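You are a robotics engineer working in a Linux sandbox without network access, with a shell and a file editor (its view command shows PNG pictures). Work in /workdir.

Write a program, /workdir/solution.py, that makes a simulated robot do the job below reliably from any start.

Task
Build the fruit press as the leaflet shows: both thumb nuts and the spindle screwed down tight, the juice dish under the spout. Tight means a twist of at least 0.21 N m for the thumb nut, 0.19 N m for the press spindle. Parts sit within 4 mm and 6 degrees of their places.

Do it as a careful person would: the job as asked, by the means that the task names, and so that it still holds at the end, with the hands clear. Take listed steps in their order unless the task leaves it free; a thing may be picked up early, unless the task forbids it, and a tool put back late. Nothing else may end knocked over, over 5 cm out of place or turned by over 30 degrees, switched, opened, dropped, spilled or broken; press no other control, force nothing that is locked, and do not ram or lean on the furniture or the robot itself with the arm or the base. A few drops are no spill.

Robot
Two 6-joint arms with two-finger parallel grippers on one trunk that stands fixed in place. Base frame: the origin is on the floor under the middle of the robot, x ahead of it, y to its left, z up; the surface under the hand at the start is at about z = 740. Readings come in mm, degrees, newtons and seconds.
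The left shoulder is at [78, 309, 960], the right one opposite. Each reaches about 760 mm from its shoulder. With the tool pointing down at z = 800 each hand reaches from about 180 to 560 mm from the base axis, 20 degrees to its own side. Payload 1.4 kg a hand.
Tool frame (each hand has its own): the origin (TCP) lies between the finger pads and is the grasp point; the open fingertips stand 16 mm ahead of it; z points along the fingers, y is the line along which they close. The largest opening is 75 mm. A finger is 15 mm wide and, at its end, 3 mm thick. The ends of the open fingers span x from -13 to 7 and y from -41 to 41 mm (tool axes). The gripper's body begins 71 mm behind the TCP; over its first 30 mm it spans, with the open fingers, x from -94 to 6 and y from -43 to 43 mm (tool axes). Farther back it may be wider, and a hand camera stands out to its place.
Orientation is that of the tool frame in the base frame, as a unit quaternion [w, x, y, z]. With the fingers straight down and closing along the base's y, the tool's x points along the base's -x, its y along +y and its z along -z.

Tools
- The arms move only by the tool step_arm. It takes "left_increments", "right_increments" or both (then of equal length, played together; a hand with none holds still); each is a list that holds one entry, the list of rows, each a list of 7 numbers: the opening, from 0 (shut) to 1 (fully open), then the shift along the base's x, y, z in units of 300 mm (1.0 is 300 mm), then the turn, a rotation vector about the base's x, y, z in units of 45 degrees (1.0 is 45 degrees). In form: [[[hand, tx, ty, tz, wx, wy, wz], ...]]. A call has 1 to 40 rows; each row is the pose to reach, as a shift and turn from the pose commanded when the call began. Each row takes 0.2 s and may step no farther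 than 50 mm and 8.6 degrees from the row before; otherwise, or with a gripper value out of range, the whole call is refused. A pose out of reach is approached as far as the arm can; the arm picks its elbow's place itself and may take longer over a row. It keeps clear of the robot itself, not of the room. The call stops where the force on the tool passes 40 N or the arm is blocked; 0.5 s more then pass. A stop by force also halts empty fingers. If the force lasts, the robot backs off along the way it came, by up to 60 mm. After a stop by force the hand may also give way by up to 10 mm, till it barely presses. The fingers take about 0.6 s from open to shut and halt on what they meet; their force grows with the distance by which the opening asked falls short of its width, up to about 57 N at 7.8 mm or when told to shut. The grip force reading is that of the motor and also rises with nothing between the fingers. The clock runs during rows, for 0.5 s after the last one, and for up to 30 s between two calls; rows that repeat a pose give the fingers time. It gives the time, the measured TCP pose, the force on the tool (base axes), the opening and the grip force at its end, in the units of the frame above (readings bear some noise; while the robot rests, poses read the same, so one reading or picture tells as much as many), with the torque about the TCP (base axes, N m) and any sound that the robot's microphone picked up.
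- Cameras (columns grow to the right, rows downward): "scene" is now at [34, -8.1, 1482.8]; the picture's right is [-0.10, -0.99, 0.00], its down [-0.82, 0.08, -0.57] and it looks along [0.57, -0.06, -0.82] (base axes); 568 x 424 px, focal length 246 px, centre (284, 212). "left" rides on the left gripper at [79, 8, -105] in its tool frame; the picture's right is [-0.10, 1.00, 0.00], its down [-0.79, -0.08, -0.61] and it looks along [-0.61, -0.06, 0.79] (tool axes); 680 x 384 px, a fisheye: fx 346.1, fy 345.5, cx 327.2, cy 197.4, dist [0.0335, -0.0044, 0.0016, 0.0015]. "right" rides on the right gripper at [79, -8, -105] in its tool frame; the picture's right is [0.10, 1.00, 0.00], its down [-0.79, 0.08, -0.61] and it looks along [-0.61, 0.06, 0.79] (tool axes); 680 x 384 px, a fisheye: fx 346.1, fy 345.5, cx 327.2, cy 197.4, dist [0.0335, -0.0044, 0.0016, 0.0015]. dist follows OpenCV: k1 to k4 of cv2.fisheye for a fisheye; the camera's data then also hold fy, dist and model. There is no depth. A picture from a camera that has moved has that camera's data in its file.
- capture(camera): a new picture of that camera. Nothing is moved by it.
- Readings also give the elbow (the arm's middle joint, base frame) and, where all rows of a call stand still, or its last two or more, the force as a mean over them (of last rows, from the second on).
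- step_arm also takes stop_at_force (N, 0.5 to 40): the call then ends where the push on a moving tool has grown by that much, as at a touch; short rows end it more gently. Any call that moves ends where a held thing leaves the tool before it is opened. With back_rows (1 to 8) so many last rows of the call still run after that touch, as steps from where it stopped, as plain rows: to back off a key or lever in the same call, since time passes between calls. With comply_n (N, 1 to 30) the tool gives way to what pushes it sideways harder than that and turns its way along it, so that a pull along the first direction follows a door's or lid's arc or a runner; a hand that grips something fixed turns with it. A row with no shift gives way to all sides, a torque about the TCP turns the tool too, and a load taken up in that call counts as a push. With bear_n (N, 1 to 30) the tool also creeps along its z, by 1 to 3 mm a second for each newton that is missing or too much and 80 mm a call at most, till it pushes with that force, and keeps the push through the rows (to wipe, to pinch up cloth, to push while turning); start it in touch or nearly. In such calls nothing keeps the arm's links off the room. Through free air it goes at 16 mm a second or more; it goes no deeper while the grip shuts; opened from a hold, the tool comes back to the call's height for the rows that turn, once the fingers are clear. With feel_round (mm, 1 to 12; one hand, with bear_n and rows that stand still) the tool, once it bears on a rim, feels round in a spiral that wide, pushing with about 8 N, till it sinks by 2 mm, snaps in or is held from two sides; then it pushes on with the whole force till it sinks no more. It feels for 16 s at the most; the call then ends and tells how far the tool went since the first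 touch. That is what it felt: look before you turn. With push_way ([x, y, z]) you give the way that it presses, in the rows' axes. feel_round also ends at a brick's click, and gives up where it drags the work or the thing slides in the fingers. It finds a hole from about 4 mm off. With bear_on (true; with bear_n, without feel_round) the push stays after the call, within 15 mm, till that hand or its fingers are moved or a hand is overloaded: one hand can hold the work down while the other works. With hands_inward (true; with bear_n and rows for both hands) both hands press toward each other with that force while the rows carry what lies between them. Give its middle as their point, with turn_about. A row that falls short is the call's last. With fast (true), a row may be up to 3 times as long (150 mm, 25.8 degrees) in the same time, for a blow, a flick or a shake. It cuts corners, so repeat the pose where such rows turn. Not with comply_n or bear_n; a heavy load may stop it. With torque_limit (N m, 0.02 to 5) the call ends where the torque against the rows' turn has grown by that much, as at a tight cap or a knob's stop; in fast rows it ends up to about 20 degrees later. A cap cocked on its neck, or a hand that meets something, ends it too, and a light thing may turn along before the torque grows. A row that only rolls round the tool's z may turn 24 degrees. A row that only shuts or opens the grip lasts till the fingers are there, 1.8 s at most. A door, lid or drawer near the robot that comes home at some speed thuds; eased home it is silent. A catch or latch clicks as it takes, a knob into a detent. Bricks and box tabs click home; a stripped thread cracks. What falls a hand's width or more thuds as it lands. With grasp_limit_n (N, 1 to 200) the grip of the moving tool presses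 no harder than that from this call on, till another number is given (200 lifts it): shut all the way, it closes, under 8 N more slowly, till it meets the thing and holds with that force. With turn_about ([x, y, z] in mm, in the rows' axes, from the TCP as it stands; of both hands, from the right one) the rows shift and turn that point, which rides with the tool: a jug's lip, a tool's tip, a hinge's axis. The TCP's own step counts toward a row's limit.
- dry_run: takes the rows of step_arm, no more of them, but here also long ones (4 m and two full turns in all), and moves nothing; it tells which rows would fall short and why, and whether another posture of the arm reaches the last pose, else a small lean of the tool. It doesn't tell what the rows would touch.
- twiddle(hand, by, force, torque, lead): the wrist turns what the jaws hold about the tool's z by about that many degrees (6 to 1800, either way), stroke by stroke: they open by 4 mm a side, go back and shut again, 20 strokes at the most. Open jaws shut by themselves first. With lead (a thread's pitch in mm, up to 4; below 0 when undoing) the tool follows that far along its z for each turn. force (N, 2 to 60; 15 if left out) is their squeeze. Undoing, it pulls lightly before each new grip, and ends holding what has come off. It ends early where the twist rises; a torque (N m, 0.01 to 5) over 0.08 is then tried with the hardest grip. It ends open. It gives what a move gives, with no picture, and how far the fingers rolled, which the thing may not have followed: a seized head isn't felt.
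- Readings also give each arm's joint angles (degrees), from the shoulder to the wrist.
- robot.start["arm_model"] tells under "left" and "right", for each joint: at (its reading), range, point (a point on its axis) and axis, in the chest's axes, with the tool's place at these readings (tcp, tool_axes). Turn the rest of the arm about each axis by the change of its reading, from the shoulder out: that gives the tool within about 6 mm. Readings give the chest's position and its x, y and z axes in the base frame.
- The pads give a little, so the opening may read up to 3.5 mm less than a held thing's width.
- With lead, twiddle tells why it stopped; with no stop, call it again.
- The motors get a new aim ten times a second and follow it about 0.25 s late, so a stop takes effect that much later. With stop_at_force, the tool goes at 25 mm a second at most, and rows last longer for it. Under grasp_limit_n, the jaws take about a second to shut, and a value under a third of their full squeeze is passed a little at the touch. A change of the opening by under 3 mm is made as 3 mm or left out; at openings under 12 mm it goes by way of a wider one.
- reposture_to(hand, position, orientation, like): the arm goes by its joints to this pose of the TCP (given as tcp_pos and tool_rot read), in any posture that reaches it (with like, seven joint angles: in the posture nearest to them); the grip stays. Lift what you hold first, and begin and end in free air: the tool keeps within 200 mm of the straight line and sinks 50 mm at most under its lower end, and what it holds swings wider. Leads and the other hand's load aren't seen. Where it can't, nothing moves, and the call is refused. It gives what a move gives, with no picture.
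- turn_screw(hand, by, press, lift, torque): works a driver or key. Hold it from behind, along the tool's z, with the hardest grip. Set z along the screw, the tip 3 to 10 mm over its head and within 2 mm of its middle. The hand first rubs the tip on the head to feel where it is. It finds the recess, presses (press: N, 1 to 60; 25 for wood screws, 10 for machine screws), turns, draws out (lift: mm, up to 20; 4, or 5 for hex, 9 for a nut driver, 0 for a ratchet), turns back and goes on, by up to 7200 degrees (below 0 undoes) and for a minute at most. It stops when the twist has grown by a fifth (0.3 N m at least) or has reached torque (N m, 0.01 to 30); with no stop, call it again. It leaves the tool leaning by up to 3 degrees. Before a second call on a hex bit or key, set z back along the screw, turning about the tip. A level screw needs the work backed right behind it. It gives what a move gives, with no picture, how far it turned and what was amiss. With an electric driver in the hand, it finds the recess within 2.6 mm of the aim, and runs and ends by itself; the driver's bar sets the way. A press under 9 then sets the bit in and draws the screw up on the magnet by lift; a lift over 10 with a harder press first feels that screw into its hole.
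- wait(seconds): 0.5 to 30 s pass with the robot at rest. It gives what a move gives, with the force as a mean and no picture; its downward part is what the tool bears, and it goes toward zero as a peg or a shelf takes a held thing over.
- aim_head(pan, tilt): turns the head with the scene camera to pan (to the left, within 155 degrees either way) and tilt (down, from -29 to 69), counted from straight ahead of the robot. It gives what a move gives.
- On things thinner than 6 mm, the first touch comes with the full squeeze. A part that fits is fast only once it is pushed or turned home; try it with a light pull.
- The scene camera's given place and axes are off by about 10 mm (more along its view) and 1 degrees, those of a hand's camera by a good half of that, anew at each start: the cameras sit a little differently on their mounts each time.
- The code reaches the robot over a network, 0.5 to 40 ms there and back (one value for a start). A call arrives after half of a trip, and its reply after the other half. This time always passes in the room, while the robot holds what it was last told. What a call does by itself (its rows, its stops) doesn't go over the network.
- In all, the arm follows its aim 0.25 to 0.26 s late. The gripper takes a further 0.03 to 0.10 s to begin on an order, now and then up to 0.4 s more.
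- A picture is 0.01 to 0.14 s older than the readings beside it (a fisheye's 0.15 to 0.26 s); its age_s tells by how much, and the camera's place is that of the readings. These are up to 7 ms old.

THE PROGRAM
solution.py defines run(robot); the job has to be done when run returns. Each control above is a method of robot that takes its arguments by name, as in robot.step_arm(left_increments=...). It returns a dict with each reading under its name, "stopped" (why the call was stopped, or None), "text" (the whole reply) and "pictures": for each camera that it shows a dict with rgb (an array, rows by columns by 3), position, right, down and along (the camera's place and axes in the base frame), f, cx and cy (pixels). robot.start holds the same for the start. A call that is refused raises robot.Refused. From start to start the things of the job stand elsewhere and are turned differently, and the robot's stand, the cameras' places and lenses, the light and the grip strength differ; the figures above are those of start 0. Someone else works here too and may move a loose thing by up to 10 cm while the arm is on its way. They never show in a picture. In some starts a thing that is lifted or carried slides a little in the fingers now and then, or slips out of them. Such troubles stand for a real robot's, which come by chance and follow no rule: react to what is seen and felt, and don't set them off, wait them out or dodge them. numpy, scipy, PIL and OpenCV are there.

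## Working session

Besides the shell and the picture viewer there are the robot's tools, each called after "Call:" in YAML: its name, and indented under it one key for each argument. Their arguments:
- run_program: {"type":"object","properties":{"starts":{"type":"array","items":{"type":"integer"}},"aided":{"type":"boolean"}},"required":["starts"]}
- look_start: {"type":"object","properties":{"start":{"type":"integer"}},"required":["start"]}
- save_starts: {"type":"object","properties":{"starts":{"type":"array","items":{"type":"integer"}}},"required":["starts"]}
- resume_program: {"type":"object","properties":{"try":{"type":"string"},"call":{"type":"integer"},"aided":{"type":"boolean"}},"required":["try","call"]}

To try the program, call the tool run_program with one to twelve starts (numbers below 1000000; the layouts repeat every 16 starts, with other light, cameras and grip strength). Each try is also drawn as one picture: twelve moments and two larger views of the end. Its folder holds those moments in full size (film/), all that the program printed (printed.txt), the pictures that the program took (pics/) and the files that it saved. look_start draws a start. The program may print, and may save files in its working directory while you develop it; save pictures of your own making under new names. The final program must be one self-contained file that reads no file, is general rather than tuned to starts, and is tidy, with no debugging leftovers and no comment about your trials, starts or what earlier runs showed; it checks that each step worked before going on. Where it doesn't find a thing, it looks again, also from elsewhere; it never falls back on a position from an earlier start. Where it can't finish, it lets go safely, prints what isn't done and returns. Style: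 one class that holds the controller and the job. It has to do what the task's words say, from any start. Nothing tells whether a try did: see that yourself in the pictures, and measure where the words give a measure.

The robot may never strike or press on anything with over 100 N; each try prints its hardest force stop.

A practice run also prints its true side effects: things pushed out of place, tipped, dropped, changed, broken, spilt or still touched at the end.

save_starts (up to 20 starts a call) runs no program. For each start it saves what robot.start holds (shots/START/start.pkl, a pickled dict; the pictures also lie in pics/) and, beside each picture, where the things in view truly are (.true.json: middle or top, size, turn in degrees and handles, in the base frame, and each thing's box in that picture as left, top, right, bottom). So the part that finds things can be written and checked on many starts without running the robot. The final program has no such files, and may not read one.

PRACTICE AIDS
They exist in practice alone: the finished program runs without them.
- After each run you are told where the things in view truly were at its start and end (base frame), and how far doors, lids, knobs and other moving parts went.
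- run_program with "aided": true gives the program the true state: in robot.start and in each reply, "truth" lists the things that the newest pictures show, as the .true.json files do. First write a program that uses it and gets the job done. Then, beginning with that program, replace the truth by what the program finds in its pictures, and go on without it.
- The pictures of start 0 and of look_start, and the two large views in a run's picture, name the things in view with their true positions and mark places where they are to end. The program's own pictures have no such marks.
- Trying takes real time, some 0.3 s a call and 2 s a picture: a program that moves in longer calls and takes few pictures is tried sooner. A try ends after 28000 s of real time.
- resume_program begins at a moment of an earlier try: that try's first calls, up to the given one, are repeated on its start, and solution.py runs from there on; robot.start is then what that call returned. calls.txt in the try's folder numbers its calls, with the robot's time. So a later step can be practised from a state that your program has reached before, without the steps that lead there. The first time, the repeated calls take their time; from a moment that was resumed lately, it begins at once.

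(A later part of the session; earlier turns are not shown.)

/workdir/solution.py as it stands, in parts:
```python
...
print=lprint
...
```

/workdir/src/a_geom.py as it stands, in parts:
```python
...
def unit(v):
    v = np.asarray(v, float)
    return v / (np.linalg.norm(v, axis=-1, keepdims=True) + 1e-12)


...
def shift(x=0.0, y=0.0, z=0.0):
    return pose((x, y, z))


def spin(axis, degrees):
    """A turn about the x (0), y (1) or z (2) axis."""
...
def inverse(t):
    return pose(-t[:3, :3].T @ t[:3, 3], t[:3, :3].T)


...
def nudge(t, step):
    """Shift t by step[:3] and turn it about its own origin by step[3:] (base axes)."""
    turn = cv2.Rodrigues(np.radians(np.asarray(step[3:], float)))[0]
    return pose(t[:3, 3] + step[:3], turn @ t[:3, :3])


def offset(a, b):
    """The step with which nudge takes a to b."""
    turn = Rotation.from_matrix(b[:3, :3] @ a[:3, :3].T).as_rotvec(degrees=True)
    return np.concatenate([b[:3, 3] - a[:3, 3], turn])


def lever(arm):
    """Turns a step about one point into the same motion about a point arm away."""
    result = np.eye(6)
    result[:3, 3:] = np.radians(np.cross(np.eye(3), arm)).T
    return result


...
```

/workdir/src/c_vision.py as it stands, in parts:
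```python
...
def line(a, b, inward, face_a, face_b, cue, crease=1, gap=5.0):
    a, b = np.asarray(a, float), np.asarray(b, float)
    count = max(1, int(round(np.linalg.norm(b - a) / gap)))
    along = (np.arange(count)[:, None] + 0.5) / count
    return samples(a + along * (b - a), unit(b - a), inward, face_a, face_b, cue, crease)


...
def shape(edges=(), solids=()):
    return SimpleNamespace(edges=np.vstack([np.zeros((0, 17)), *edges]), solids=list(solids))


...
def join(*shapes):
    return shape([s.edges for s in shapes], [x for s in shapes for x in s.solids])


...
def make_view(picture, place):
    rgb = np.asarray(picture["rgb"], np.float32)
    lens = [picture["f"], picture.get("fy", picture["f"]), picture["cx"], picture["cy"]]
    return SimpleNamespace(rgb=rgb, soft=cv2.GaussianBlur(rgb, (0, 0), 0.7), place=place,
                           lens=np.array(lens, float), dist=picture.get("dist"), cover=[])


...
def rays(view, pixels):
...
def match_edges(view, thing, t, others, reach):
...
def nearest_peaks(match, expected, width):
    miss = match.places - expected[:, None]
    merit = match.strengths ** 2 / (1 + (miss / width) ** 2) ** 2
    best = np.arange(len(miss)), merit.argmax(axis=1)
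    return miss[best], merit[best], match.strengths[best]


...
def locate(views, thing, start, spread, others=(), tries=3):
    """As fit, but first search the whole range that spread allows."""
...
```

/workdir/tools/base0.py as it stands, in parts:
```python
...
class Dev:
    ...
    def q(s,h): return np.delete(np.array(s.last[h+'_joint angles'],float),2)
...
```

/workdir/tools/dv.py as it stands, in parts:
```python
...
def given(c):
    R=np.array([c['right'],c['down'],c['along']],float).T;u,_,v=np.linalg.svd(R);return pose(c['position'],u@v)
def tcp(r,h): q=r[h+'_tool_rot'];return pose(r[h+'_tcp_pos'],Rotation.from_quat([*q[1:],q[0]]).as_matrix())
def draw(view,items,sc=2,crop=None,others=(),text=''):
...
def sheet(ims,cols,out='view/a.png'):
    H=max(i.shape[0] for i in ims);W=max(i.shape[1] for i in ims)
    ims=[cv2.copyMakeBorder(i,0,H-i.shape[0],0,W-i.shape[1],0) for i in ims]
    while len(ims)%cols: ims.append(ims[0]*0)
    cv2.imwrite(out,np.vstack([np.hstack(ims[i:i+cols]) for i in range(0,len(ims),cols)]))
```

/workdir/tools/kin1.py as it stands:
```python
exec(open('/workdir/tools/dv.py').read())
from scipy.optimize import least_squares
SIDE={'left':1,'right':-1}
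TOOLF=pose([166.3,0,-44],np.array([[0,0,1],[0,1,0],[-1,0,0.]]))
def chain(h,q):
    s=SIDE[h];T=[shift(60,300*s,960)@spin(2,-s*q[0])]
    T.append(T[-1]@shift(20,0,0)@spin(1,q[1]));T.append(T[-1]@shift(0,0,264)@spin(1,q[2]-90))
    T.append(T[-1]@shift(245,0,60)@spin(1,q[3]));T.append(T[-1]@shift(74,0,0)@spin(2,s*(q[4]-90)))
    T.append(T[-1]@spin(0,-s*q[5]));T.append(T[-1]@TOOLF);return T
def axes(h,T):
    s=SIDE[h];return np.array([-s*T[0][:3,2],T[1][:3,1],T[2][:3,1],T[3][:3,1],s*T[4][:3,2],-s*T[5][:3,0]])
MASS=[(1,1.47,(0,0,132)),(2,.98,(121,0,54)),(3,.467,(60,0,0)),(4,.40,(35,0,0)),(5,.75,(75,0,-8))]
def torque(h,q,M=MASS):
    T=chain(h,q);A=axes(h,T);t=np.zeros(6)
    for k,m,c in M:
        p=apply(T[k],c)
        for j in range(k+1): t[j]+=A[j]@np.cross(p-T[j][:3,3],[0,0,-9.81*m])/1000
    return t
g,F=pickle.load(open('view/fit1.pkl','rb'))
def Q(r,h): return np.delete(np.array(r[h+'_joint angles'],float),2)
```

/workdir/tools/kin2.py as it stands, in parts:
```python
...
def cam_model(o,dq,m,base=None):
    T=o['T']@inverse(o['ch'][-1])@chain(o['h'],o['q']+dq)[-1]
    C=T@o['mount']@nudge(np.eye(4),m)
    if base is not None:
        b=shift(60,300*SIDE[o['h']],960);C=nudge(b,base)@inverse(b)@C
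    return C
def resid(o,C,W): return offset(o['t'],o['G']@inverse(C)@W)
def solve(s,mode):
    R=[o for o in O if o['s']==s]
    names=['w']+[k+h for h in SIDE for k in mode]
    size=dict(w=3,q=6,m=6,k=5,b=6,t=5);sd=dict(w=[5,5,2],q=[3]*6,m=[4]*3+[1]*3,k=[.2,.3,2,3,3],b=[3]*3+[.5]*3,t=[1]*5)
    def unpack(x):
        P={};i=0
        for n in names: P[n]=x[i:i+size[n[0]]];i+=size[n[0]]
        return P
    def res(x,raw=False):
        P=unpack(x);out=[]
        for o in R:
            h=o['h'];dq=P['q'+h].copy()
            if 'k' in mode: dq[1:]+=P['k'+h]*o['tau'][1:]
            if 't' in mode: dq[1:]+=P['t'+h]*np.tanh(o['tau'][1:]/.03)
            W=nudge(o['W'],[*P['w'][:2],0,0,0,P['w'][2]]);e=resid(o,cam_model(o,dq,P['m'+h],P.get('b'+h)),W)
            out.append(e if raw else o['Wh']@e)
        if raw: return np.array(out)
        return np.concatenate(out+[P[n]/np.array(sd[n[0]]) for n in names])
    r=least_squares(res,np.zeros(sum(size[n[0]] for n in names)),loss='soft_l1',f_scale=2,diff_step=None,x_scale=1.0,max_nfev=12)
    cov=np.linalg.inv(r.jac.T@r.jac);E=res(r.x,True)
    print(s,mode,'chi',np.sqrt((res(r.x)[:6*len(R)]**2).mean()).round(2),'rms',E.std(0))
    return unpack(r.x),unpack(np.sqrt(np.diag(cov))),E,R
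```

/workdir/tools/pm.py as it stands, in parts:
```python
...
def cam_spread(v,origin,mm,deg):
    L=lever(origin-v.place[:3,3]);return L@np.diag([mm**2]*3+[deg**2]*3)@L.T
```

```bash
cd /workdir && python - <<'E'
s=open('tools/kin2.py').read()
a=s.index("    r=least_squares");b=s.index("    print(s,mode")
s=s[:a]+"""    r=gn(res,np.zeros(sum(size[n[0]] for n in names)),6*len(R))
    cov=np.linalg.inv(r.jac.T@r.jac);E=res(r.x,True)
"""+s[b:]
s+="""
def gn(res,x,nd,iters=5):
    for it in range(iters):
        r=res(x)
        if it<3: J=np.array([(res(x+1e-3*e)-r)/1e-3 for e in np.eye(len(x))]).T
        w=np.ones(len(r))
        if it: w[:nd]=1/(1+(r[:nd]/3)**2)**.25
        x=x-np.linalg.lstsq(J*w[:,None],r*w,rcond=None)[0]
    return SimpleNamespace(x=x,jac=J*w[:,None])
"""
open('tools/kin2.py','w').write(s)
E
cat > tools/t.py <<'E'
exec(open('/workdir/tools/kin2.py').read())
for s in (0,3,4,11):
    for mode in ('qm','qmk','qmkt','qmb','qmkb'):
        P,Sd,E,R=solve(s,mode)
        if mode=='qmkt':
          for n in P: print('   ',n,P[n],'+-',Sd[n] if s==0 else '')
E
time python tools/t.py
```

```text
0 qm chi 2.09 rms [0.76 0.84 0.78 0.27 0.18 0.2 ]
0 qmk chi 1.99 rms [0.8  0.81 0.71 0.21 0.21 0.16]
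0 qmkt chi 1.9 rms [0.78 0.79 0.72 0.19 0.21 0.17]
    w [-2.76 22.12  2.68] +- [0.53 0.91 0.1 ]
    qleft [-2.78 -1.76  0.63  3.68 -0.54  0.01] +- [0.09 1.   1.24 0.73 0.04 0.84]
    mleft [-2.68  2.06 -5.3   0.57  0.5   0.4 ] +- [1.86 0.96 0.91 0.07 0.51 0.67]
    kleft [ 0.1   0.2  -0.07  0.09  0.15] +- [0.02 0.11 0.12 0.31 2.99]
    tleft [-0.2   0.07 -1.42  0.16  0.48] +- [0.95 0.95 0.69 0.02 0.2 ]
    qright [ 2.47 -0.97  2.17 -4.53 -0.05  3.62] +- [0.09 0.97 1.19 0.29 0.04 0.84]
    mright [ -0.72   6.06 -12.48   0.2   -0.68   0.3 ] +- [1.87 0.73 0.76 0.06 0.51 0.67]
    kright [ 0.06 -0.13 -0.05 -0.1   0.15] +- [0.01 0.1  0.13 0.3  2.99]
    tright [-0.11  0.24  0.3   0.06  0.54] +- [0.95 0.95 0.11 0.02 0.18]
0 qmb chi 1.91 rms [0.72 0.8  0.67 0.22 0.18 0.17]
0 qmkb chi 1.81 rms [0.72 0.78 0.61 0.17 0.17 0.16]
3 qm chi 2.03 rms [0.82 0.71 0.72 0.2  0.15 0.15]
3 qmk chi 1.93 rms [0.68 0.82 0.65 0.2  0.17 0.15]
3 qmkt chi 1.87 rms [0.63 0.84 0.66 0.2  0.16 0.15]
    w [-10.21   2.59   0.97] +- 
    qleft [-1.51 -0.81  4.92  1.91 -2.25  0.94] +- 
    mleft [-1.8  -4.43  5.26 -0.37 -0.01  0.49] +- 
    kleft [ 0.02 -0.75  1.5   1.93  0.05] +- 
    tleft [-0.09  0.55 -0.08 -0.17  0.09] +- 
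    qright [ 0.66 -0.74  0.14  0.08  0.91  0.02] +- 
    mright [-1.73 -3.51  2.57 -1.1  -0.06  0.5 ] +- 
    kright [ 0.03  0.18 -0.01  0.52  0.06] +- 
    tright [-0.08  0.02  0.03  0.01  0.32] +- 
3 qmb chi 1.87 rms [0.76 0.71 0.71 0.14 0.15 0.15]
3 qmkb chi 1.8 rms [0.62 0.76 0.57 0.14 0.14 0.14]
4 qm chi 2.25 rms [0.73 0.9  0.63 0.21 0.21 0.17]
4 qmk chi 2.15 rms [0.68 0.92 0.67 0.22 0.21 0.18]
4 qmkt chi 2.07 rms [0.66 0.85 0.62 0.22 0.22 0.2 ]
    w [-15.43  -2.6   -0.02] +- 
    qleft [ 0.56 -0.11  1.16  1.5   0.3  -0.33] +- 
    mleft [ 0.5  -4.36 -9.67 -0.08  0.47  0.48] +- 
    kleft [ 0.03 -0.1   0.27  0.14 -0.06] +- 
    tleft [-0.01  0.13  0.03  0.14 -0.3 ] +- 
    qright [-0.46 -0.89  1.56  1.96 -0.57 -2.07] +- 
    mright [ 1.3   2.95 -0.88 -0.68  0.39 -0.45] +- 
    kright [ 0.04 -0.07  0.52  1.48  0.25] +- 
    tright [-0.1   0.17  0.04 -0.03  0.65] +- 
4 qmb chi 2.14 rms [0.68 0.95 0.64 0.15 0.17 0.17]
4 qmkb chi 2.11 rms [0.66 0.96 0.61 0.16 0.17 0.18]
11 qm chi 2.27 rms [0.76 0.86 0.88 0.23 0.2  0.1 ]
11 qmk chi 2.14 rms [0.78 0.83 0.76 0.24 0.22 0.15]
11 qmkt chi 1.96 rms [0.7  0.74 0.76 0.26 0.22 0.17]
    w [-0.7   0.07 -0.27] +- 
    qleft [ 0.41 -1.25  1.52 -1.19  0.7  -2.74] +- 
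    mleft [ 1.96  0.27  1.88 -0.16 -0.18  0.48] +- 
    kleft [ 0.06 -0.1   0.42 -1.68  0.01] +- 
    tleft [-0.14  0.17 -0.51  0.21 -0.15] +- 
    qright [-0.32 -1.4   0.74 -1.55 -0.97 -0.6 ] +- 
    mright [ 2.13 -3.51 -1.39 -0.27 -0.21  0.06] +- 
    kright [ 0.06  0.11 -0.14 -0.19 -0.02] +- 
    tright [-0.16  0.08  0.12  0.2  -0.25] +- 
11 qmb chi 2.14 rms [0.69 0.87 0.79 0.15 0.14 0.11]
11 qmkb chi 2.01 rms [0.65 0.84 0.6  0.17 0.15 0.13]
real	0m14.253s
user	0m19.488s
sys	0m0.056s
```

```bash
cd /workdir && cat > tools/t.py <<'E'
exec(open('/workdir/tools/kin2.py').read())
# joint-space residuals and their relation to the last motion of each joint
for s in (0,3,4,11):
    P,Sd,E,R=solve(s,'qm')
    for h in SIDE:
        idx=[k for k,o in enumerate(R) if o['h']==h];X=[];D=[];prev=None;SD=[]
        for k in idx:
            o=R[k];W=nudge(o['W'],[*P['w'][:2],0,0,0,P['w'][2]])
            f=lambda d:o['Wh']@resid(o,cam_model(o,P['q'+h]+d,P['m'+h]),W)
            r=f(np.zeros(6));J=np.array([(f(1e-3*e)-r)/1e-3 for e in np.eye(6)]).T
            A=np.linalg.inv(J.T@J+np.eye(6)/1.0**2);X.append(-A@J.T@r);SD.append(np.sqrt(np.diag(A)))
            D.append(np.zeros(6) if prev is None else np.sign(o['q']-prev));prev=o['q']
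        X=np.array(X);D=np.array(D)
        print('  ',h,'sd',X.std(0),'meas',np.mean(SD,0),'slope',np.array([np.polyfit(D[:,j],X[:,j],1)[0] for j in range(6)]),'corr',np.array([np.corrcoef(D[:,j],X[:,j])[0,1] for j in range(6)]))
        if s==0 and h=='left':
            for k,x,d in zip(idx,X,D): print(R[k]['q'].round(0),x,d)
E
time python tools/t.py
```

```text
0 qm chi 2.09 rms [0.76 0.84 0.78 0.27 0.18 0.2 ]
   left sd [0.19 0.17 0.31 0.23 0.21 0.17] meas [0.23 0.35 0.63 0.48 0.28 0.37] slope [-0.1   0.07  0.1  -0.   -0.04 -0.08] corr [-0.52  0.37  0.31 -0.01 -0.21 -0.48]
[29. 33. 63. 74. 80. -9.] [-0.22  0.02 -0.02 -0.05 -0.   -0.19] [0. 0. 0. 0. 0. 0.]
[ 24.  38.  55.  78.  80. -42.] [ 0.23  0.21 -0.36  0.16  0.24 -0.02] [-1.  1. -1.  1.  1. -1.]
[ 27.  42.  50.  74.  77. -58.] [ 0.14  0.1  -0.09  0.06  0.35  0.17] [ 1.  1. -1. -1. -1. -1.]
[ 47.  21.  81.  62. 100.  21.] [-0.18 -0.11  0.24 -0.23 -0.16 -0.17] [ 1. -1.  1. -1.  1.  1.]
[ 33.  38.  53.  77.  89. -23.] [ 0.19  0.07  0.07 -0.13  0.03  0.11] [-1.  1. -1.  1. -1. -1.]
[ 17.  35.  58.  79.  73. -54.] [ 0.22 -0.04 -0.12  0.    0.31  0.01] [-1. -1.  1.  1. -1. -1.]
[32. 36. 55. 73. 84. -6.] [-0.2   0.03  0.04 -0.12 -0.08 -0.19] [ 1.  1. -1. -1.  1.  1.]
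[ 26.  38.  55.  81.  87. -42.] [ 0.22  0.27 -0.32  0.08  0.1   0.11] [-1.  1. -1.  1.  1. -1.]
[  8.  32.  58.  80.  67. -76.] [ 0.31 -0.18 -0.3   0.32  0.38  0.09] [-1. -1.  1. -1. -1. -1.]
[ 20.  39.  52.  78.  81. -72.] [ 0.29 -0.11 -0.1   0.13  0.54  0.25] [ 1.  1. -1. -1.  1.  1.]
[ 36.  32.  66.  68.  88. -27.] [-0.01  0.21 -0.16  0.01  0.07 -0.02] [ 1. -1.  1. -1.  1.  1.]
[44. 30. 68. 72. 90. 30.] [-0.26 -0.27  0.72 -0.67 -0.15 -0.22] [ 1. -1.  1.  1.  1.  1.]
[43. 41. 52. 77. 91. 48.] [ 0.02 -0.23  0.56 -0.33  0.04 -0.29] [-1.  1. -1.  1.  1.  1.]
[ 46.  39.  55.  83. 101.  23.] [-0.12 -0.14  0.64 -0.58  0.02  0.17] [ 1. -1.  1.  1.  1. -1.]
[43. 21. 78. 65. 94. 46.] [-0.13 -0.22  0.36 -0.27 -0.2  -0.35] [-1. -1.  1. -1. -1.  1.]
[ 51.  23.  75.  78. 102.  36.] [-0.34 -0.11  0.17 -0.22 -0.35 -0.04] [ 1.  1. -1.  1.  1. -1.]
[ 42.  33.  60.  71. 102.  17.] [ 0.03 -0.22  0.36 -0.32 -0.22 -0.24] [-1.  1. -1. -1.  1. -1.]
[ 30.  42.  49.  76.  83. -37.] [ 0.29  0.37 -0.55  0.31  0.2   0.01] [-1.  1. -1.  1. -1. -1.]
[36. 16. 86. 63. 89.  2.] [-0.16 -0.07  0.04 -0.04 -0.   -0.03] [ 1. -1.  1. -1.  1.  1.]
[41. 22. 78. 62. 89.  2.] [ 0.    0.01  0.12 -0.16  0.06 -0.03] [ 1.  1. -1. -1. -1.  1.]
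[34. 31. 63. 71. 86.  7.] [-0.    0.11 -0.17  0.02 -0.1  -0.3 ] [-1.  1. -1.  1. -1.  1.]
[29. 31. 67. 72. 84. -4.] [-0.04  0.05 -0.09 -0.03 -0.05 -0.21] [-1.  0.  1.  1. -1. -1.]
[ 30.  33.  58.  80.  88. -17.] [-0.07  0.08 -0.12  0.03  0.04  0.12] [ 1.  1. -1.  1.  1. -1.]
[ 51.  16.  87.  60. 105.  28.] [-0.24 -0.21  0.32 -0.25 -0.24 -0.23] [ 1. -1.  1. -1.  1.  1.]
[40. 34. 51. 83. 94. 20.] [ 0.05 -0.25  0.18 -0.06 -0.14 -0.15] [-1.  1. -1.  1. -1. -1.]
[37. 32. 66. 75. 82. 20.] [-0.06 -0.08  0.36 -0.34  0.01 -0.32] [-1. -1.  1. -1. -1.  1.]
   right sd [0.15 0.17 0.21 0.17 0.18 0.16] meas [0.24 0.36 0.61 0.46 0.3  0.38] slope [-0.07  0.05 -0.02 -0.02 -0.05 -0.04] corr [-0.43  0.29 -0.11 -0.1  -0.28 -0.24]
3 qm chi 2.03 rms [0.82 0.71 0.72 0.2  0.15 0.15]
   left sd [0.14 0.13 0.2  0.2  0.09 0.14] meas [0.25 0.35 0.57 0.46 0.28 0.39] slope [-0.08  0.02  0.03 -0.02 -0.04 -0.03] corr [-0.58  0.11  0.15 -0.08 -0.46 -0.23]
   right sd [0.15 0.16 0.24 0.25 0.17 0.19] meas [0.18 0.33 0.53 0.39 0.22 0.3 ] slope [-0.04  0.04 -0.01  0.01 -0.   -0.05] corr [-0.28  0.26 -0.04  0.03 -0.01 -0.24]
4 qm chi 2.25 rms [0.73 0.9  0.63 0.21 0.21 0.17]
   left sd [0.18 0.16 0.34 0.31 0.19 0.21] meas [0.22 0.35 0.59 0.45 0.27 0.36] slope [-0.14 -0.05 -0.08  0.   -0.02 -0.09] corr [-0.73 -0.3  -0.24  0.   -0.1  -0.39]
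   right sd [0.12 0.19 0.19 0.16 0.14 0.11] meas [0.21 0.34 0.49 0.37 0.22 0.33] slope [-0.03  0.05  0.01 -0.01 -0.05 -0.02] corr [-0.27  0.28  0.08 -0.06 -0.38 -0.17]
11 qm chi 2.27 rms [0.76 0.86 0.88 0.23 0.2  0.1 ]
   left sd [0.12 0.12 0.17 0.16 0.12 0.11] meas [0.23 0.35 0.62 0.46 0.28 0.37] slope [-0.08  0.04  0.04  0.   -0.04 -0.  ] corr [-0.66  0.31  0.22  0.03 -0.33 -0.04]
   right sd [0.17 0.11 0.25 0.3  0.22 0.14] meas [0.23 0.35 0.59 0.45 0.3  0.37] slope [-0.11  0.01 -0.03 -0.04 -0.09 -0.04] corr [-0.65  0.1  -0.11 -0.12 -0.41 -0.3 ]
real	0m2.295s
user	0m2.466s
sys	0m0.028s
```

```bash
cd /workdir && cat > tools/kin3.py <<'E'
exec(open('/workdir/tools/kin2.py').read())
prev={}
for o in O:
    k=o['s'],o['h'];o['dir']=np.zeros(6) if k not in prev else np.clip((o['q']-prev[k])/2,-1,1);prev[k]=o['q']
LINK=[lambda s:shift(60,300*s,960),lambda s:shift(20,0,0),lambda s:shift(0,0,264),lambda s:shift(245,0,60),lambda s:shift(74,0,0),lambda s:np.eye(4)]
def fkp(h,q,L=None):
    s=SIDE[h];J=[spin(2,-s*q[0]),spin(1,q[1]),spin(1,q[2]-90),spin(1,q[3]),spin(2,s*(q[4]-90)),spin(0,-s*q[5])];T=np.eye(4)
    for j in range(6):
        T=T@LINK[j](s)
        if L is not None: T=T@nudge(np.eye(4),L[6*j:6*j+6])
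        T=T@J[j]
    return T@TOOLF
def solve(s,mode,sd={},verbose=True):
    R=[o for o in O if o['s']==s]
    sd={**dict(w=[1,1,.01,.01,.01,.5],q=[3]*6,m=[6]*3+[1]*3,k=[.2,.3,2,3,3],t=[1]*5,d=[.2]*6,L=([1]*3+[.3]*3)*6,c=[.5]*12),**sd}
    names=['w']+[k+h for h in SIDE for k in mode];size={k:len(v) for k,v in sd.items()}
    def unpack(x):
        P={};i=0
        for n in names: P[n]=x[i:i+size[n[0]]];i+=size[n[0]]
        return P
    def res(x,raw=False):
        P=unpack(x);out=[]
        for o in R:
            h=o['h'];dq=P['q'+h].copy()
            if 'k' in mode: dq[1:]+=P['k'+h]*o['tau'][1:]
            if 't' in mode: dq[1:]+=P['t'+h]*np.tanh(o['tau'][1:]/.03)
            if 'd' in mode: dq+=P['d'+h]*o['dir']
            if 'c' in mode: dq+=P['c'+h][:6]*np.sin(np.radians(o['q']))+P['c'+h][6:]*np.cos(np.radians(o['q']))
            C=o['T']@inverse(o['ch'][-1])@fkp(h,o['q']+dq,P.get('L'+h))@o['mount']@nudge(np.eye(4),P['m'+h])
            e=resid(o,C,nudge(o['W']@shift(-1.8),P['w']))
            if raw:
                z=unit(o['t'][:3,3]-o['G'][:3,3]);x_=unit(np.cross(UP,z));B=np.array([x_,np.cross(z,x_),z]);out.append(np.r_[B@e[:3],B@e[3:]])
            else: out.append(o['Wh']@e)
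        if raw: return np.array(out)
        return np.concatenate(out+[P[n]/np.array(sd[n[0]]) for n in names])
    r=gn(res,np.zeros(sum(size[n[0]] for n in names)),6*len(R))
    cov=np.linalg.inv(r.jac.T@r.jac);E=res(r.x,True)
    if verbose: print(s,mode,'chi',np.sqrt((res(r.x)[:6*len(R)]**2).mean()).round(2),'rms',E.std(0))
    return unpack(r.x),unpack(np.sqrt(np.diag(cov))),E,R
E
cat > tools/t.py <<'E'
exec(open('/workdir/tools/kin3.py').read())
for s in (0,4):
    for mode in ('qm','qmd','qmdk','qmdc','qmdL','qmdLktc'):
        P,Sd,E,R=solve(s,mode)
        if mode in('qmdk','qmdL'):
          for n in P: print('   ',n,P[n].reshape(-1,6).round(1).tolist() if n[0]=='L' else P[n])
E
time python tools/t.py
```

```text
0 qm chi 2.16 rms [0.93 0.51 1.04 0.26 0.23 0.18]
0 qmd chi 1.46 rms [0.47 0.43 0.94 0.25 0.19 0.14]
0 qmdk chi 1.51 rms [0.5  0.47 0.79 0.27 0.17 0.12]
    w [ 3.34  8.88  0.   -0.01  0.01  1.54]
    qleft [-1.93  1.83 -1.28  1.83 -0.56 -0.24]
    mleft [-0.83  8.3  -7.92  0.65  0.37  0.32]
    dleft [-0.15 -0.   -0.01 -0.01 -0.03 -0.09]
    kleft [-0.06  0.22 -0.24 -0.67  0.59]
    qright [ 1.08 -1.71  3.09 -4.37  0.03  3.45]
    mright [ -2.51   5.09 -13.78   0.06  -0.51   0.35]
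    dright [-0.1  -0.05 -0.02  0.02 -0.09  0.01]
    kright [ 0.1  -0.17  0.1   0.24  1.11]
0 qmdc chi 1.19 rms [0.41 0.3  0.77 0.3  0.18 0.13]
0 qmdL chi 1.08 rms [0.37 0.3  0.73 0.14 0.18 0.11]
    w [ 3.01  3.76 -0.   -0.    0.    0.86]
    qleft [-1.11  0.72  0.62  1.68 -0.91 -0.31]
    mleft [ 0.72  4.94 -5.48  0.48  0.07 -0.08]
    dleft [-0.15 -0.01 -0.01 -0.01 -0.03 -0.06]
    Lleft [[2.0, -0.5, -0.2, 0.6, -0.6, 0.0], [0.9, 0.4, -0.2, -0.0, 0.0, -0.0], [0.0, 0.4, 1.2, 0.1, 0.0, 0.3], [1.7, 0.4, 0.4, -0.0, 0.0, -0.1], [-1.0, 0.4, 0.2, -0.2, 0.0, -0.0], [-0.2, -0.2, 0.2, 0.0, 0.0, -0.0]]
    qright [ 0.85 -0.02  0.35 -3.26  0.02  3.61]
    mright [ -2.13   4.56 -11.7    0.09  -0.42   0.37]
    dright [-0.11 -0.01  0.    0.02 -0.07 -0.02]
    Lright [[-4.9, -3.3, 1.0, -0.5, 0.1, 0.0], [-1.1, -0.1, 0.9, 0.1, -0.0, 0.0], [-0.0, -0.1, -0.0, -0.1, 0.0, -0.1], [-0.7, -0.1, -0.3, 0.1, -0.0, 0.1], [1.0, -0.1, -0.4, 0.3, -0.1, -0.0], [-0.3, -1.0, -0.4, 0.0, -0.4, -0.0]]
0 qmdLktc chi 0.88 rms [0.3  0.22 0.68 0.16 0.17 0.11]
4 qm chi 2.26 rms [0.94 0.5  0.77 0.28 0.17 0.14]
4 qmd chi 1.57 rms [0.54 0.47 0.67 0.25 0.17 0.14]
4 qmdk chi 1.48 rms [0.52 0.42 0.69 0.27 0.17 0.13]
    w [-8.05 -1.61 -0.    0.    0.01 -0.03]
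    qleft [ 0.02  1.18 -1.39  2.24  0.33 -1.07]
    mleft [ 0.52 -4.32 -9.   -0.01  0.59  0.22]
    dleft [-0.13  0.04  0.06 -0.01 -0.06 -0.06]
    kleft [-0.02  0.11  0.06  0.97  0.86]
    qright [-0.73  0.94 -1.02  2.79 -0.6  -2.26]
    mright [ 0.84  1.86  0.72 -0.79  0.43 -0.51]
    dright [-0.13 -0.02  0.   -0.05 -0.02 -0.08]
    kright [-0.04  0.07  0.36  1.1   1.38]
4 qmdc chi 1.52 rms [0.54 0.44 0.67 0.26 0.18 0.14]
4 qmdL chi 1.29 rms [0.46 0.4  0.5  0.19 0.15 0.11]
    w [-4.36 -0.19  0.   -0.    0.    0.01]
    qleft [ 0.24  0.71  0.02  1.77  0.08 -1.22]
    mleft [  2.25  -1.97 -10.58   0.09   0.3   -0.03]
    dleft [-0.14 -0.04 -0.01 -0.   -0.07 -0.04]
    Lleft [[1.5, 0.6, -0.9, 0.5, -0.5, -0.0], [1.3, 0.4, -0.9, -0.0, 0.0, -0.0], [0.0, 0.4, 1.5, 0.0, 0.0, 0.2], [0.7, 0.4, 0.2, 0.0, 0.0, 0.1], [0.5, 0.4, -0.7, -0.3, -0.1, 0.0], [-0.2, 0.4, -0.7, 0.0, -0.0, 0.0]]
    qright [-0.51  0.31  0.2   2.34 -1.01 -2.16]
    mright [ 0.6   3.27 -0.67 -0.89  0.52 -0.49]
    dright [-0.13 -0.03 -0.01 -0.03 -0.03 -0.07]
    Lright [[2.8, -0.4, -2.0, -0.3, -0.2, -0.0], [1.5, -0.2, -2.0, -0.2, 0.0, 0.0], [0.0, -0.2, 2.6, -0.0, 0.0, 0.0], [1.6, -0.2, 0.4, -0.1, 0.0, 0.1], [-0.8, -0.2, -0.4, 0.4, -0.0, 0.0], [0.0, -0.3, -0.4, -0.0, 0.1, 0.0]]
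4 qmdLktc chi 1.15 rms [0.42 0.34 0.47 0.2  0.14 0.11]
real	0m22.158s
user	0m26.240s
sys	0m0.060s
```

```bash
cd /workdir
cat > tools/t.py <<'E'
exec(open('/workdir/tools/dv.py').read())
L=pickle.load(open('runs/005_start3/log.pkl','rb'))
print([(i,l[1][0],l[3][l[1]+'_opening']) for i,l in enumerate(L) if l[1]!='scene'][:30])
S=pickle.load(open('shots/2/start.pkl','rb'))
ims=[]
for c in [S['pictures']['left']]+[L[i][2] for i in (2,3,4)]:
    ims.append(cv2.resize((255*(np.asarray(c['rgb'])/255.)**.6).astype(np.uint8)[150:384,130:530,::-1][::-1,::-1],None,fx=2,fy=2,interpolation=cv2.INTER_CUBIC))
sheet(ims,2)
E
python tools/t.py
```

```text
[(1, 'l', 22.8), (2, 'l', 74.9), (3, 'l', 44.8), (4, 'l', 23.2), (5, 'l', 74.9), (6, 'l', 22.8), (7, 'l', 74.9), (8, 'l', 74.9), (9, 'l', 0.0), (10, 'l', 74.9), (11, 'l', 74.9), (12, 'l', 74.9), (13, 'l', 44.8), (14, 'l', 0.0), (15, 'l', 44.5), (16, 'l', 74.5), (17, 'l', 44.5), (18, 'l', 22.4), (19, 'l', 22.4), (20, 'l', 74.9), (21, 'l', 74.9), (22, 'l', 74.9), (23, 'l', 44.8), (24, 'l', 44.8), (25, 'l', 23.2), (26, 'l', 23.2), (27, 'r', 44.8), (28, 'r', 74.9), (29, 'r', 0.0), (30, 'r', 45.2)]
```

View /workdir/view/a.png

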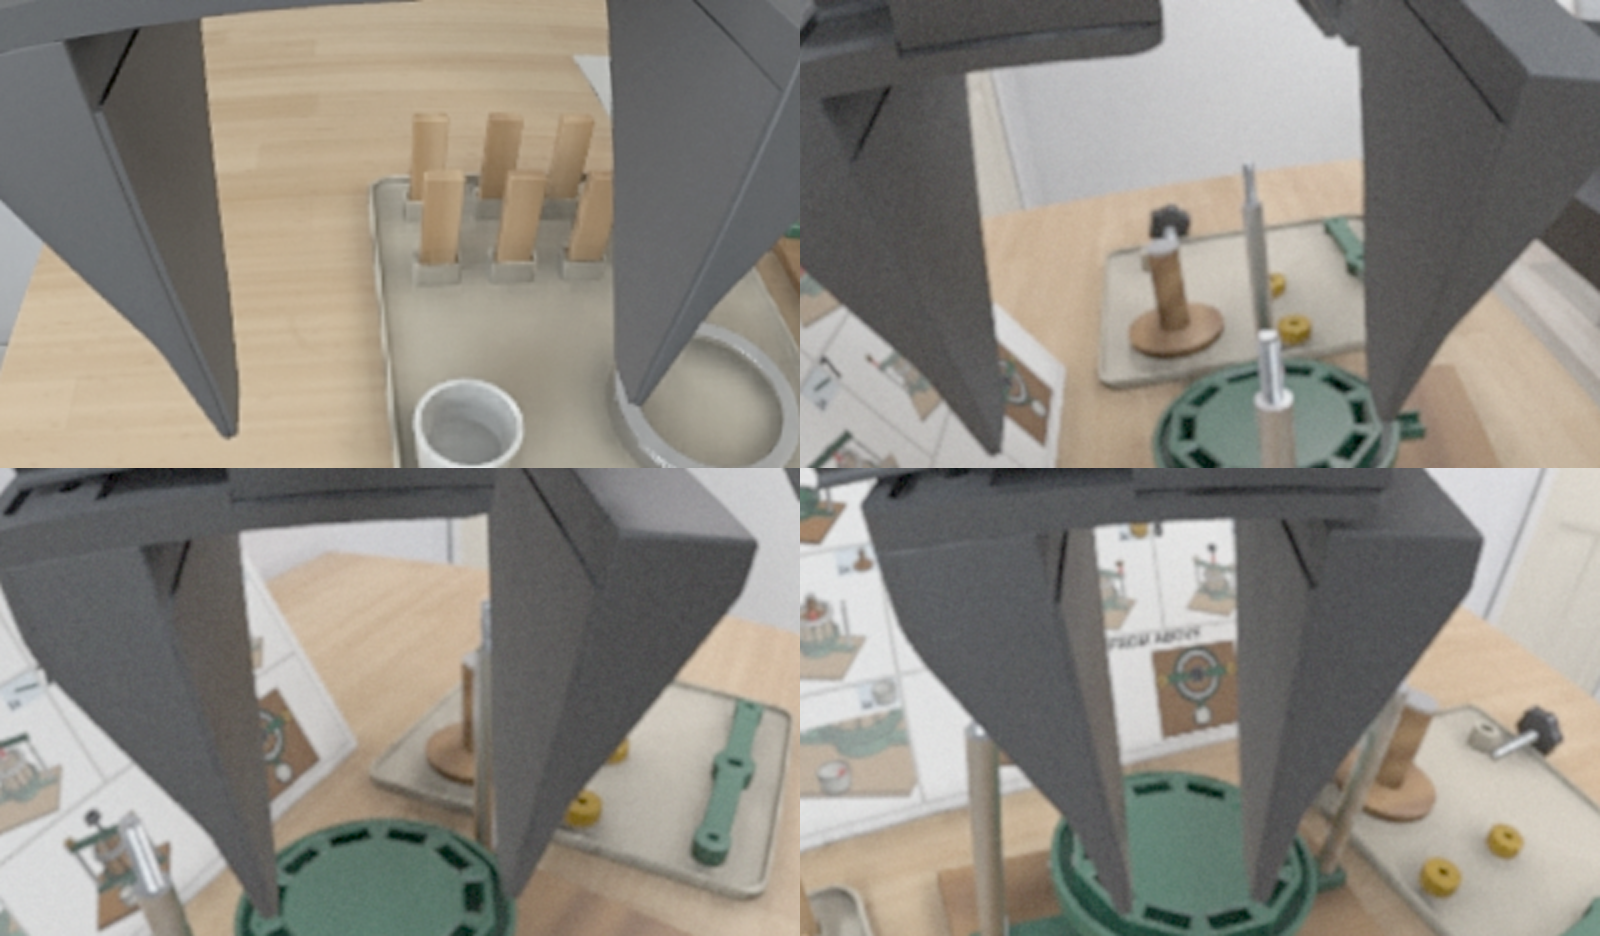

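```bash
cd /workdir && cat > tools/ba2.py <<'E'
def bundle2(builder,g,free,obs,reach=(8,6,5,4,3,3,3,3),sig={},verbose=True):
    """obs: dicts(views,t,spread,prior); view.key picks the shape builder(g,key); joint GN on g[free] and every ob['t']"""
    g=dict(g);g0=dict(g);N=len(free);sg=np.array([sig.get(k,5.) for k in free])
    for it,re in enumerate(reach):
        cache={}
        def shapes(key):
            if key not in cache:
                S=builder(g,key);D=[]
                for k in free:
                    S2=builder({**g,k:g[k]+1e-3},key)
                    D.append((S2.edges[:,:3]-S.edges[:,:3])/1e-3 if len(S2.edges)==len(S.edges) else (S.edges[:,:3]-builder({**g,k:g[k]-1e-3},key).edges[:,:3])/1e-3)
                cache[key]=S,np.array(D).reshape(N,len(S.edges),3)
            return cache[key]
        H=np.diag(1/sg**2);b=np.array([g0[k]-g[k] for k in free])/sg**2;sh=[];rm=[];back=[]
        for o in obs:
            A=np.zeros((N+6,N+6));c=np.zeros(N+6);fo=[]
            for v in o['views']:
                S,D=shapes(getattr(v,'key',None));m=match_edges(v,S,o['t'],o.get('others',()),int(re)+1)
                if m is None: continue
                miss,w,st=nearest_peaks(m,np.zeros(len(m.index)),re/3)
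                J=np.hstack([np.einsum('ni,kni->nk',m.rates[:,:3]@o['t'][:3,:3],D[:,m.index]),m.rates])
                A+=J.T@(J*w[:,None]);c+=J.T@(miss*w);ok=(abs(miss)<1.2)&(st>.3);rm.append(miss[ok]);fo.append(ok)
            o['share']=np.concatenate(fo).mean() if fo else 0;sh.append(o['share'])
            Si=np.linalg.inv(o['spread']);A[N:,N:]+=Si;c[N:]+=Si@offset(o['t'],o['prior'])
            I=np.linalg.inv(A[N:,N:]);o['cov']=I;X=A[:N,N:]@I;H+=A[:N,:N]-X@A[N:,:N];b+=c[:N]-X@c[N:];back.append((I@c[N:],X.T))
        d=np.linalg.solve(H,b) if N else np.zeros(0)
        for k,e in zip(free,d): g[k]=float(g[k]+e)
        for o,(u,X) in zip(obs,back): o['t']=nudge(o['t'],u-X@d)
        if verbose and (it in(0,len(reach)-1)): print(it,'share %.3f min %.2f rms %.3f'%(np.mean(sh),min(sh),np.concatenate(rm).std()))
    if N: print(' '.join('%s=%.2f(%.2f)'%(k,g[k],s) for k,s in zip(free,np.sqrt(np.diag(np.linalg.inv(H))))))
    return g
E
cat > tools/t.py <<'E'
exec(open('/workdir/tools/dv.py').read())
# back-project the silhouettes with the nominal mount to get a first outline
S=pickle.load(open('shots/2/start.pkl','rb'));c=S['pictures']['left'];v=make_view(c,inverse(tcp(S,'left'))@given(c))
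print(v.place)
def px(x,y): return np.array([530-.5-x/2,384-.5-y/2])
def hit(u,ax,val):
    d=rays(v,u);e=v.place[:3,3];return e+d*(val-e[ax])/d[ax]
for p in [(202,20),(212,150),(226,290),(239,400),(237,432)]: print('inA',hit(px(*p),1,37.5))
for p in [(609,20),(610,150),(613,280),(616,360),(622,390)]: print('inB',hit(px(*p),1,-37.5))
for p in [(0,203),(80,278),(160,350),(220,430)]: print('outA',hit(px(*p),0,7))
for p in [(799,210),(750,268),(700,326),(640,400)]: print('outB',hit(px(*p),0,7))
E
python tools/t.py
```

```text
[[  -0.1    -0.79   -0.61   78.98]
 [   1.     -0.08   -0.06    7.66]
 [  -0.     -0.61    0.79 -105.33]
 [   0.      0.      0.      1.  ]]
inA [-66.62  37.5  -46.12]
inA [-50.79  37.5  -21.68]
inA [-32.72  37.5    4.33]
inA [-16.86  37.5   25.12]
inA [-7.66 37.5  24.79]
inB [-28.4  -37.5  -58.96]
inB [-16.98 -37.5  -39.29]
inB [ -2.84 -37.5  -21.11]
inB [  7.26 -37.5  -10.85]
inB [ 12.7  -37.5   -9.09]
outA [  7.    54.68 -55.32]
outA [  7.    47.99 -40.03]
outA [  7.    40.33 -22.55]
outA [ 7.   35.52  1.69]
outB [  7.   -61.04 -45.37]
outB [  7.   -56.71 -32.75]
outB [  7.   -52.01 -18.54]
outB [  7.   -46.37   3.26]
```

```bash
cd /workdir && sed -i 's/^print(v.place)/v.place[1,3]+=5.5/' tools/t.py && python tools/t.py
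```

```text
inA [-39.78  37.5  -57.04]
inA [-26.87  37.5  -37.1 ]
inA [-12.13  37.5  -15.88]
inA [ 0.8  37.5   1.07]
inA [ 8.31 37.5   0.8 ]
inB [-41.48 -37.5  -53.31]
inB [-28.67 -37.5  -31.25]
inB [-12.81 -37.5  -10.85]
inB [ -1.48 -37.5    0.66]
inB [  4.63 -37.5    2.63]
outA [  7.    60.18 -55.32]
outA [  7.    53.49 -40.03]
outA [  7.    45.83 -22.55]
outA [ 7.   41.02  1.69]
outB [  7.   -55.54 -45.37]
outB [  7.   -51.21 -32.75]
outB [  7.   -46.51 -18.54]
outB [  7.   -40.87   3.26]
```

```bash
cd /workdir && cat > tools/fm.py <<'E'
exec(open('/workdir/tools/dv.py').read());exec(open('/workdir/tools/ba2.py').read())
F0=dict(i0=-41,i1=-28,i2=-13,i3=-2,zi3=1,xt=6,zt=3,x0=7,xb=7,tt=3,t1=9,z1=-20,t2=21,y0=0,yb=0,ws=1)
def fingers(g,w):
    g=SimpleNamespace(**g);E=[]
    for s in(-1,1):
        y=lambda z:w/2*g.ws+g.y0+g.yb*(g.zt-z)/60
        I=[(g.i0,y(-55),-55),(g.i1,y(-34),-34),(g.i2,y(-13),-13),(g.i3,y(g.zi3),g.zi3)]
        xo=lambda z:g.x0+(g.xb-g.x0)*(g.zt-z)/60
        Q=[(xo(g.zt),y(g.zt)+g.tt,g.zt),(xo(g.z1),y(g.z1)+g.t1,g.z1),(xo(-50),y(-50)+g.t2,-50)]
        f=np.array([1,s,1.]);n=unit([.5,0,-1])
        def L(a,b,inw,cnt): a,b=np.array(a)*f,np.array(b)*f;E.append(line(a,b,np.array(inw)*f,n,n,DARK,1,np.linalg.norm(b-a)/cnt))
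        for a,b in zip(I,I[1:]): L(a,b,(0,1,0),8)
        for a,b in zip(Q,Q[1:]): L(a,b,(0,-1,0),10)
        L((g.x0,y(g.zt)+.3,g.zt),(g.x0,y(g.zt)+g.tt-.6,g.zt),(0,0,-1),3)
    return shape(E)
def toolview(c,r,h):
    v=make_view(c,inverse(tcp(r,h))@given(c));v.key=round(r[h+'_opening'],1);return v
E
cat > tools/t.py <<'E'
exec(open('/workdir/tools/fm.py').read())
obs=[]
for s in range(16):
    S=pickle.load(open(f'shots/{s}/start.pkl','rb'))
    for h in('left','right'):
        vs=[toolview(S['pictures'][h],S,h)]
        if s in(0,3,4,11):
            L=[l for l in pickle.load(open(f'runs/005_start{s}/log.pkl','rb')) if l[1]==h]
            for w in(75,45,23,0): vs+=[toolview(l[2],l[3],h) for l in L if abs(l[3][h+'_opening']-w)<2][:2]
        sp=cam_spread(vs[0],np.zeros(3),5,.6) if 0 else lever(-vs[0].place[:3,3])@np.diag([5**2]*3+[.6**2]*3)@lever(-vs[0].place[:3,3]).T
        f=locate(vs[:1],fingers(F0,vs[0].key),np.eye(4),sp)
        obs.append(dict(views=vs,t=f.pose,prior=np.eye(4),spread=sp,s=s,h=h))
g=bundle2(fingers,F0,[k for k in F0 if k not in('zi3','ws')],obs,reach=(8,6,5,4,3,3,3,3,3,3,3,3),sig=dict(zt=10,x0=2,xb=2,y0=2,yb=2))
M=np.array([offset(o['views'][0].place,inverse(o['t'])@o['views'][0].place) for o in obs])
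print('mount mean',M.mean(0),'sd',M.std(0));print(np.sqrt(np.diag(obs[2]['cov'])),np.sqrt(np.diag(obs[0]['cov'])))
for o,m in zip(obs,M):
    if o['s'] in(0,3,4,11): print(o['s'],o['h'],m,'%.2f'%o['share'])
print([round(o['share'],2) for o in obs])
pickle.dump(g,open('view/fing.pkl','wb'))
sheet([draw(o['views'][k],[(fingers(g,o['views'][k].key),o['t'])],2,(130,130,530,384)) for o,k in((obs[4],0),(obs[6],3),(obs[7],5),(obs[9],7))],2)
E
time python tools/t.py
```

```text
0 share 0.595 min 0.25 rms 0.574
11 share 0.769 min 0.40 rms 0.469
i0=-62.81(1.20) i1=-43.47(1.02) i2=-25.25(0.99) i3=-12.75(1.05) xt=6.00(5.00) zt=10.97(0.86) x0=8.84(0.76) xb=9.27(0.74) tt=3.05(0.13) t1=6.30(0.08) z1=-15.95(0.85) t2=18.39(0.35) y0=-0.56(0.10) yb=3.25(0.18)
mount mean [ 1.09 -0.57 -1.85 -0.05 -0.04  0.06] sd [3.9  3.29 4.75 0.26 0.35 0.34]
[0.18 0.19 0.39 0.27 0.25 0.33] [0.1  0.07 0.19 0.1  0.14 0.12]
0 left [ 0.34 -1.84 -9.82 -0.54  0.5  -0.35] 0.65
0 right [ 1.82 -1.49 -7.84  0.39  0.21  0.4 ] 0.40
3 left [ 0.28 -2.14  3.6   0.23 -0.2   0.5 ] 0.66
3 right [-0.38 -0.4   2.02 -0.18 -0.71  1.13] 0.65
4 left [ 7.5   0.82 -6.94 -0.22  0.28 -0.73] 0.58
4 right [-2.19  2.36 -3.8  -0.35 -0.82 -0.24] 0.53
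11 left [ 0.22 -0.39 -1.1   0.01 -0.5  -0.59] 0.61
11 right [ 2.77  0.76 -1.05  0.4  -0.05  0.15] 0.70
[np.float64(0.65), np.float64(0.4), np.float64(0.89), np.float64(0.89), np.float64(0.95), np.float64(0.75), np.float64(0.66), np.float64(0.65), np.float64(0.58), np.float64(0.53), np.float64(0.89), np.float64(0.52), np.float64(0.9), np.float64(0.82), np.float64(0.9), np.float64(0.8), np.float64(0.9), np.float64(0.89), np.float64(0.82), np.float64(0.78), np.float64(0.81), np.float64(0.94), np.float64(0.61), np.float64(0.7), np.float64(0.91), np.float64(0.9), np.float64(0.9), np.float64(0.8), np.float64(0.45), np.float64(0.81), np.float64(0.9), np.float64(0.69)]
real	0m6.428s
user	0m5.780s
sys	0m0.949s
```

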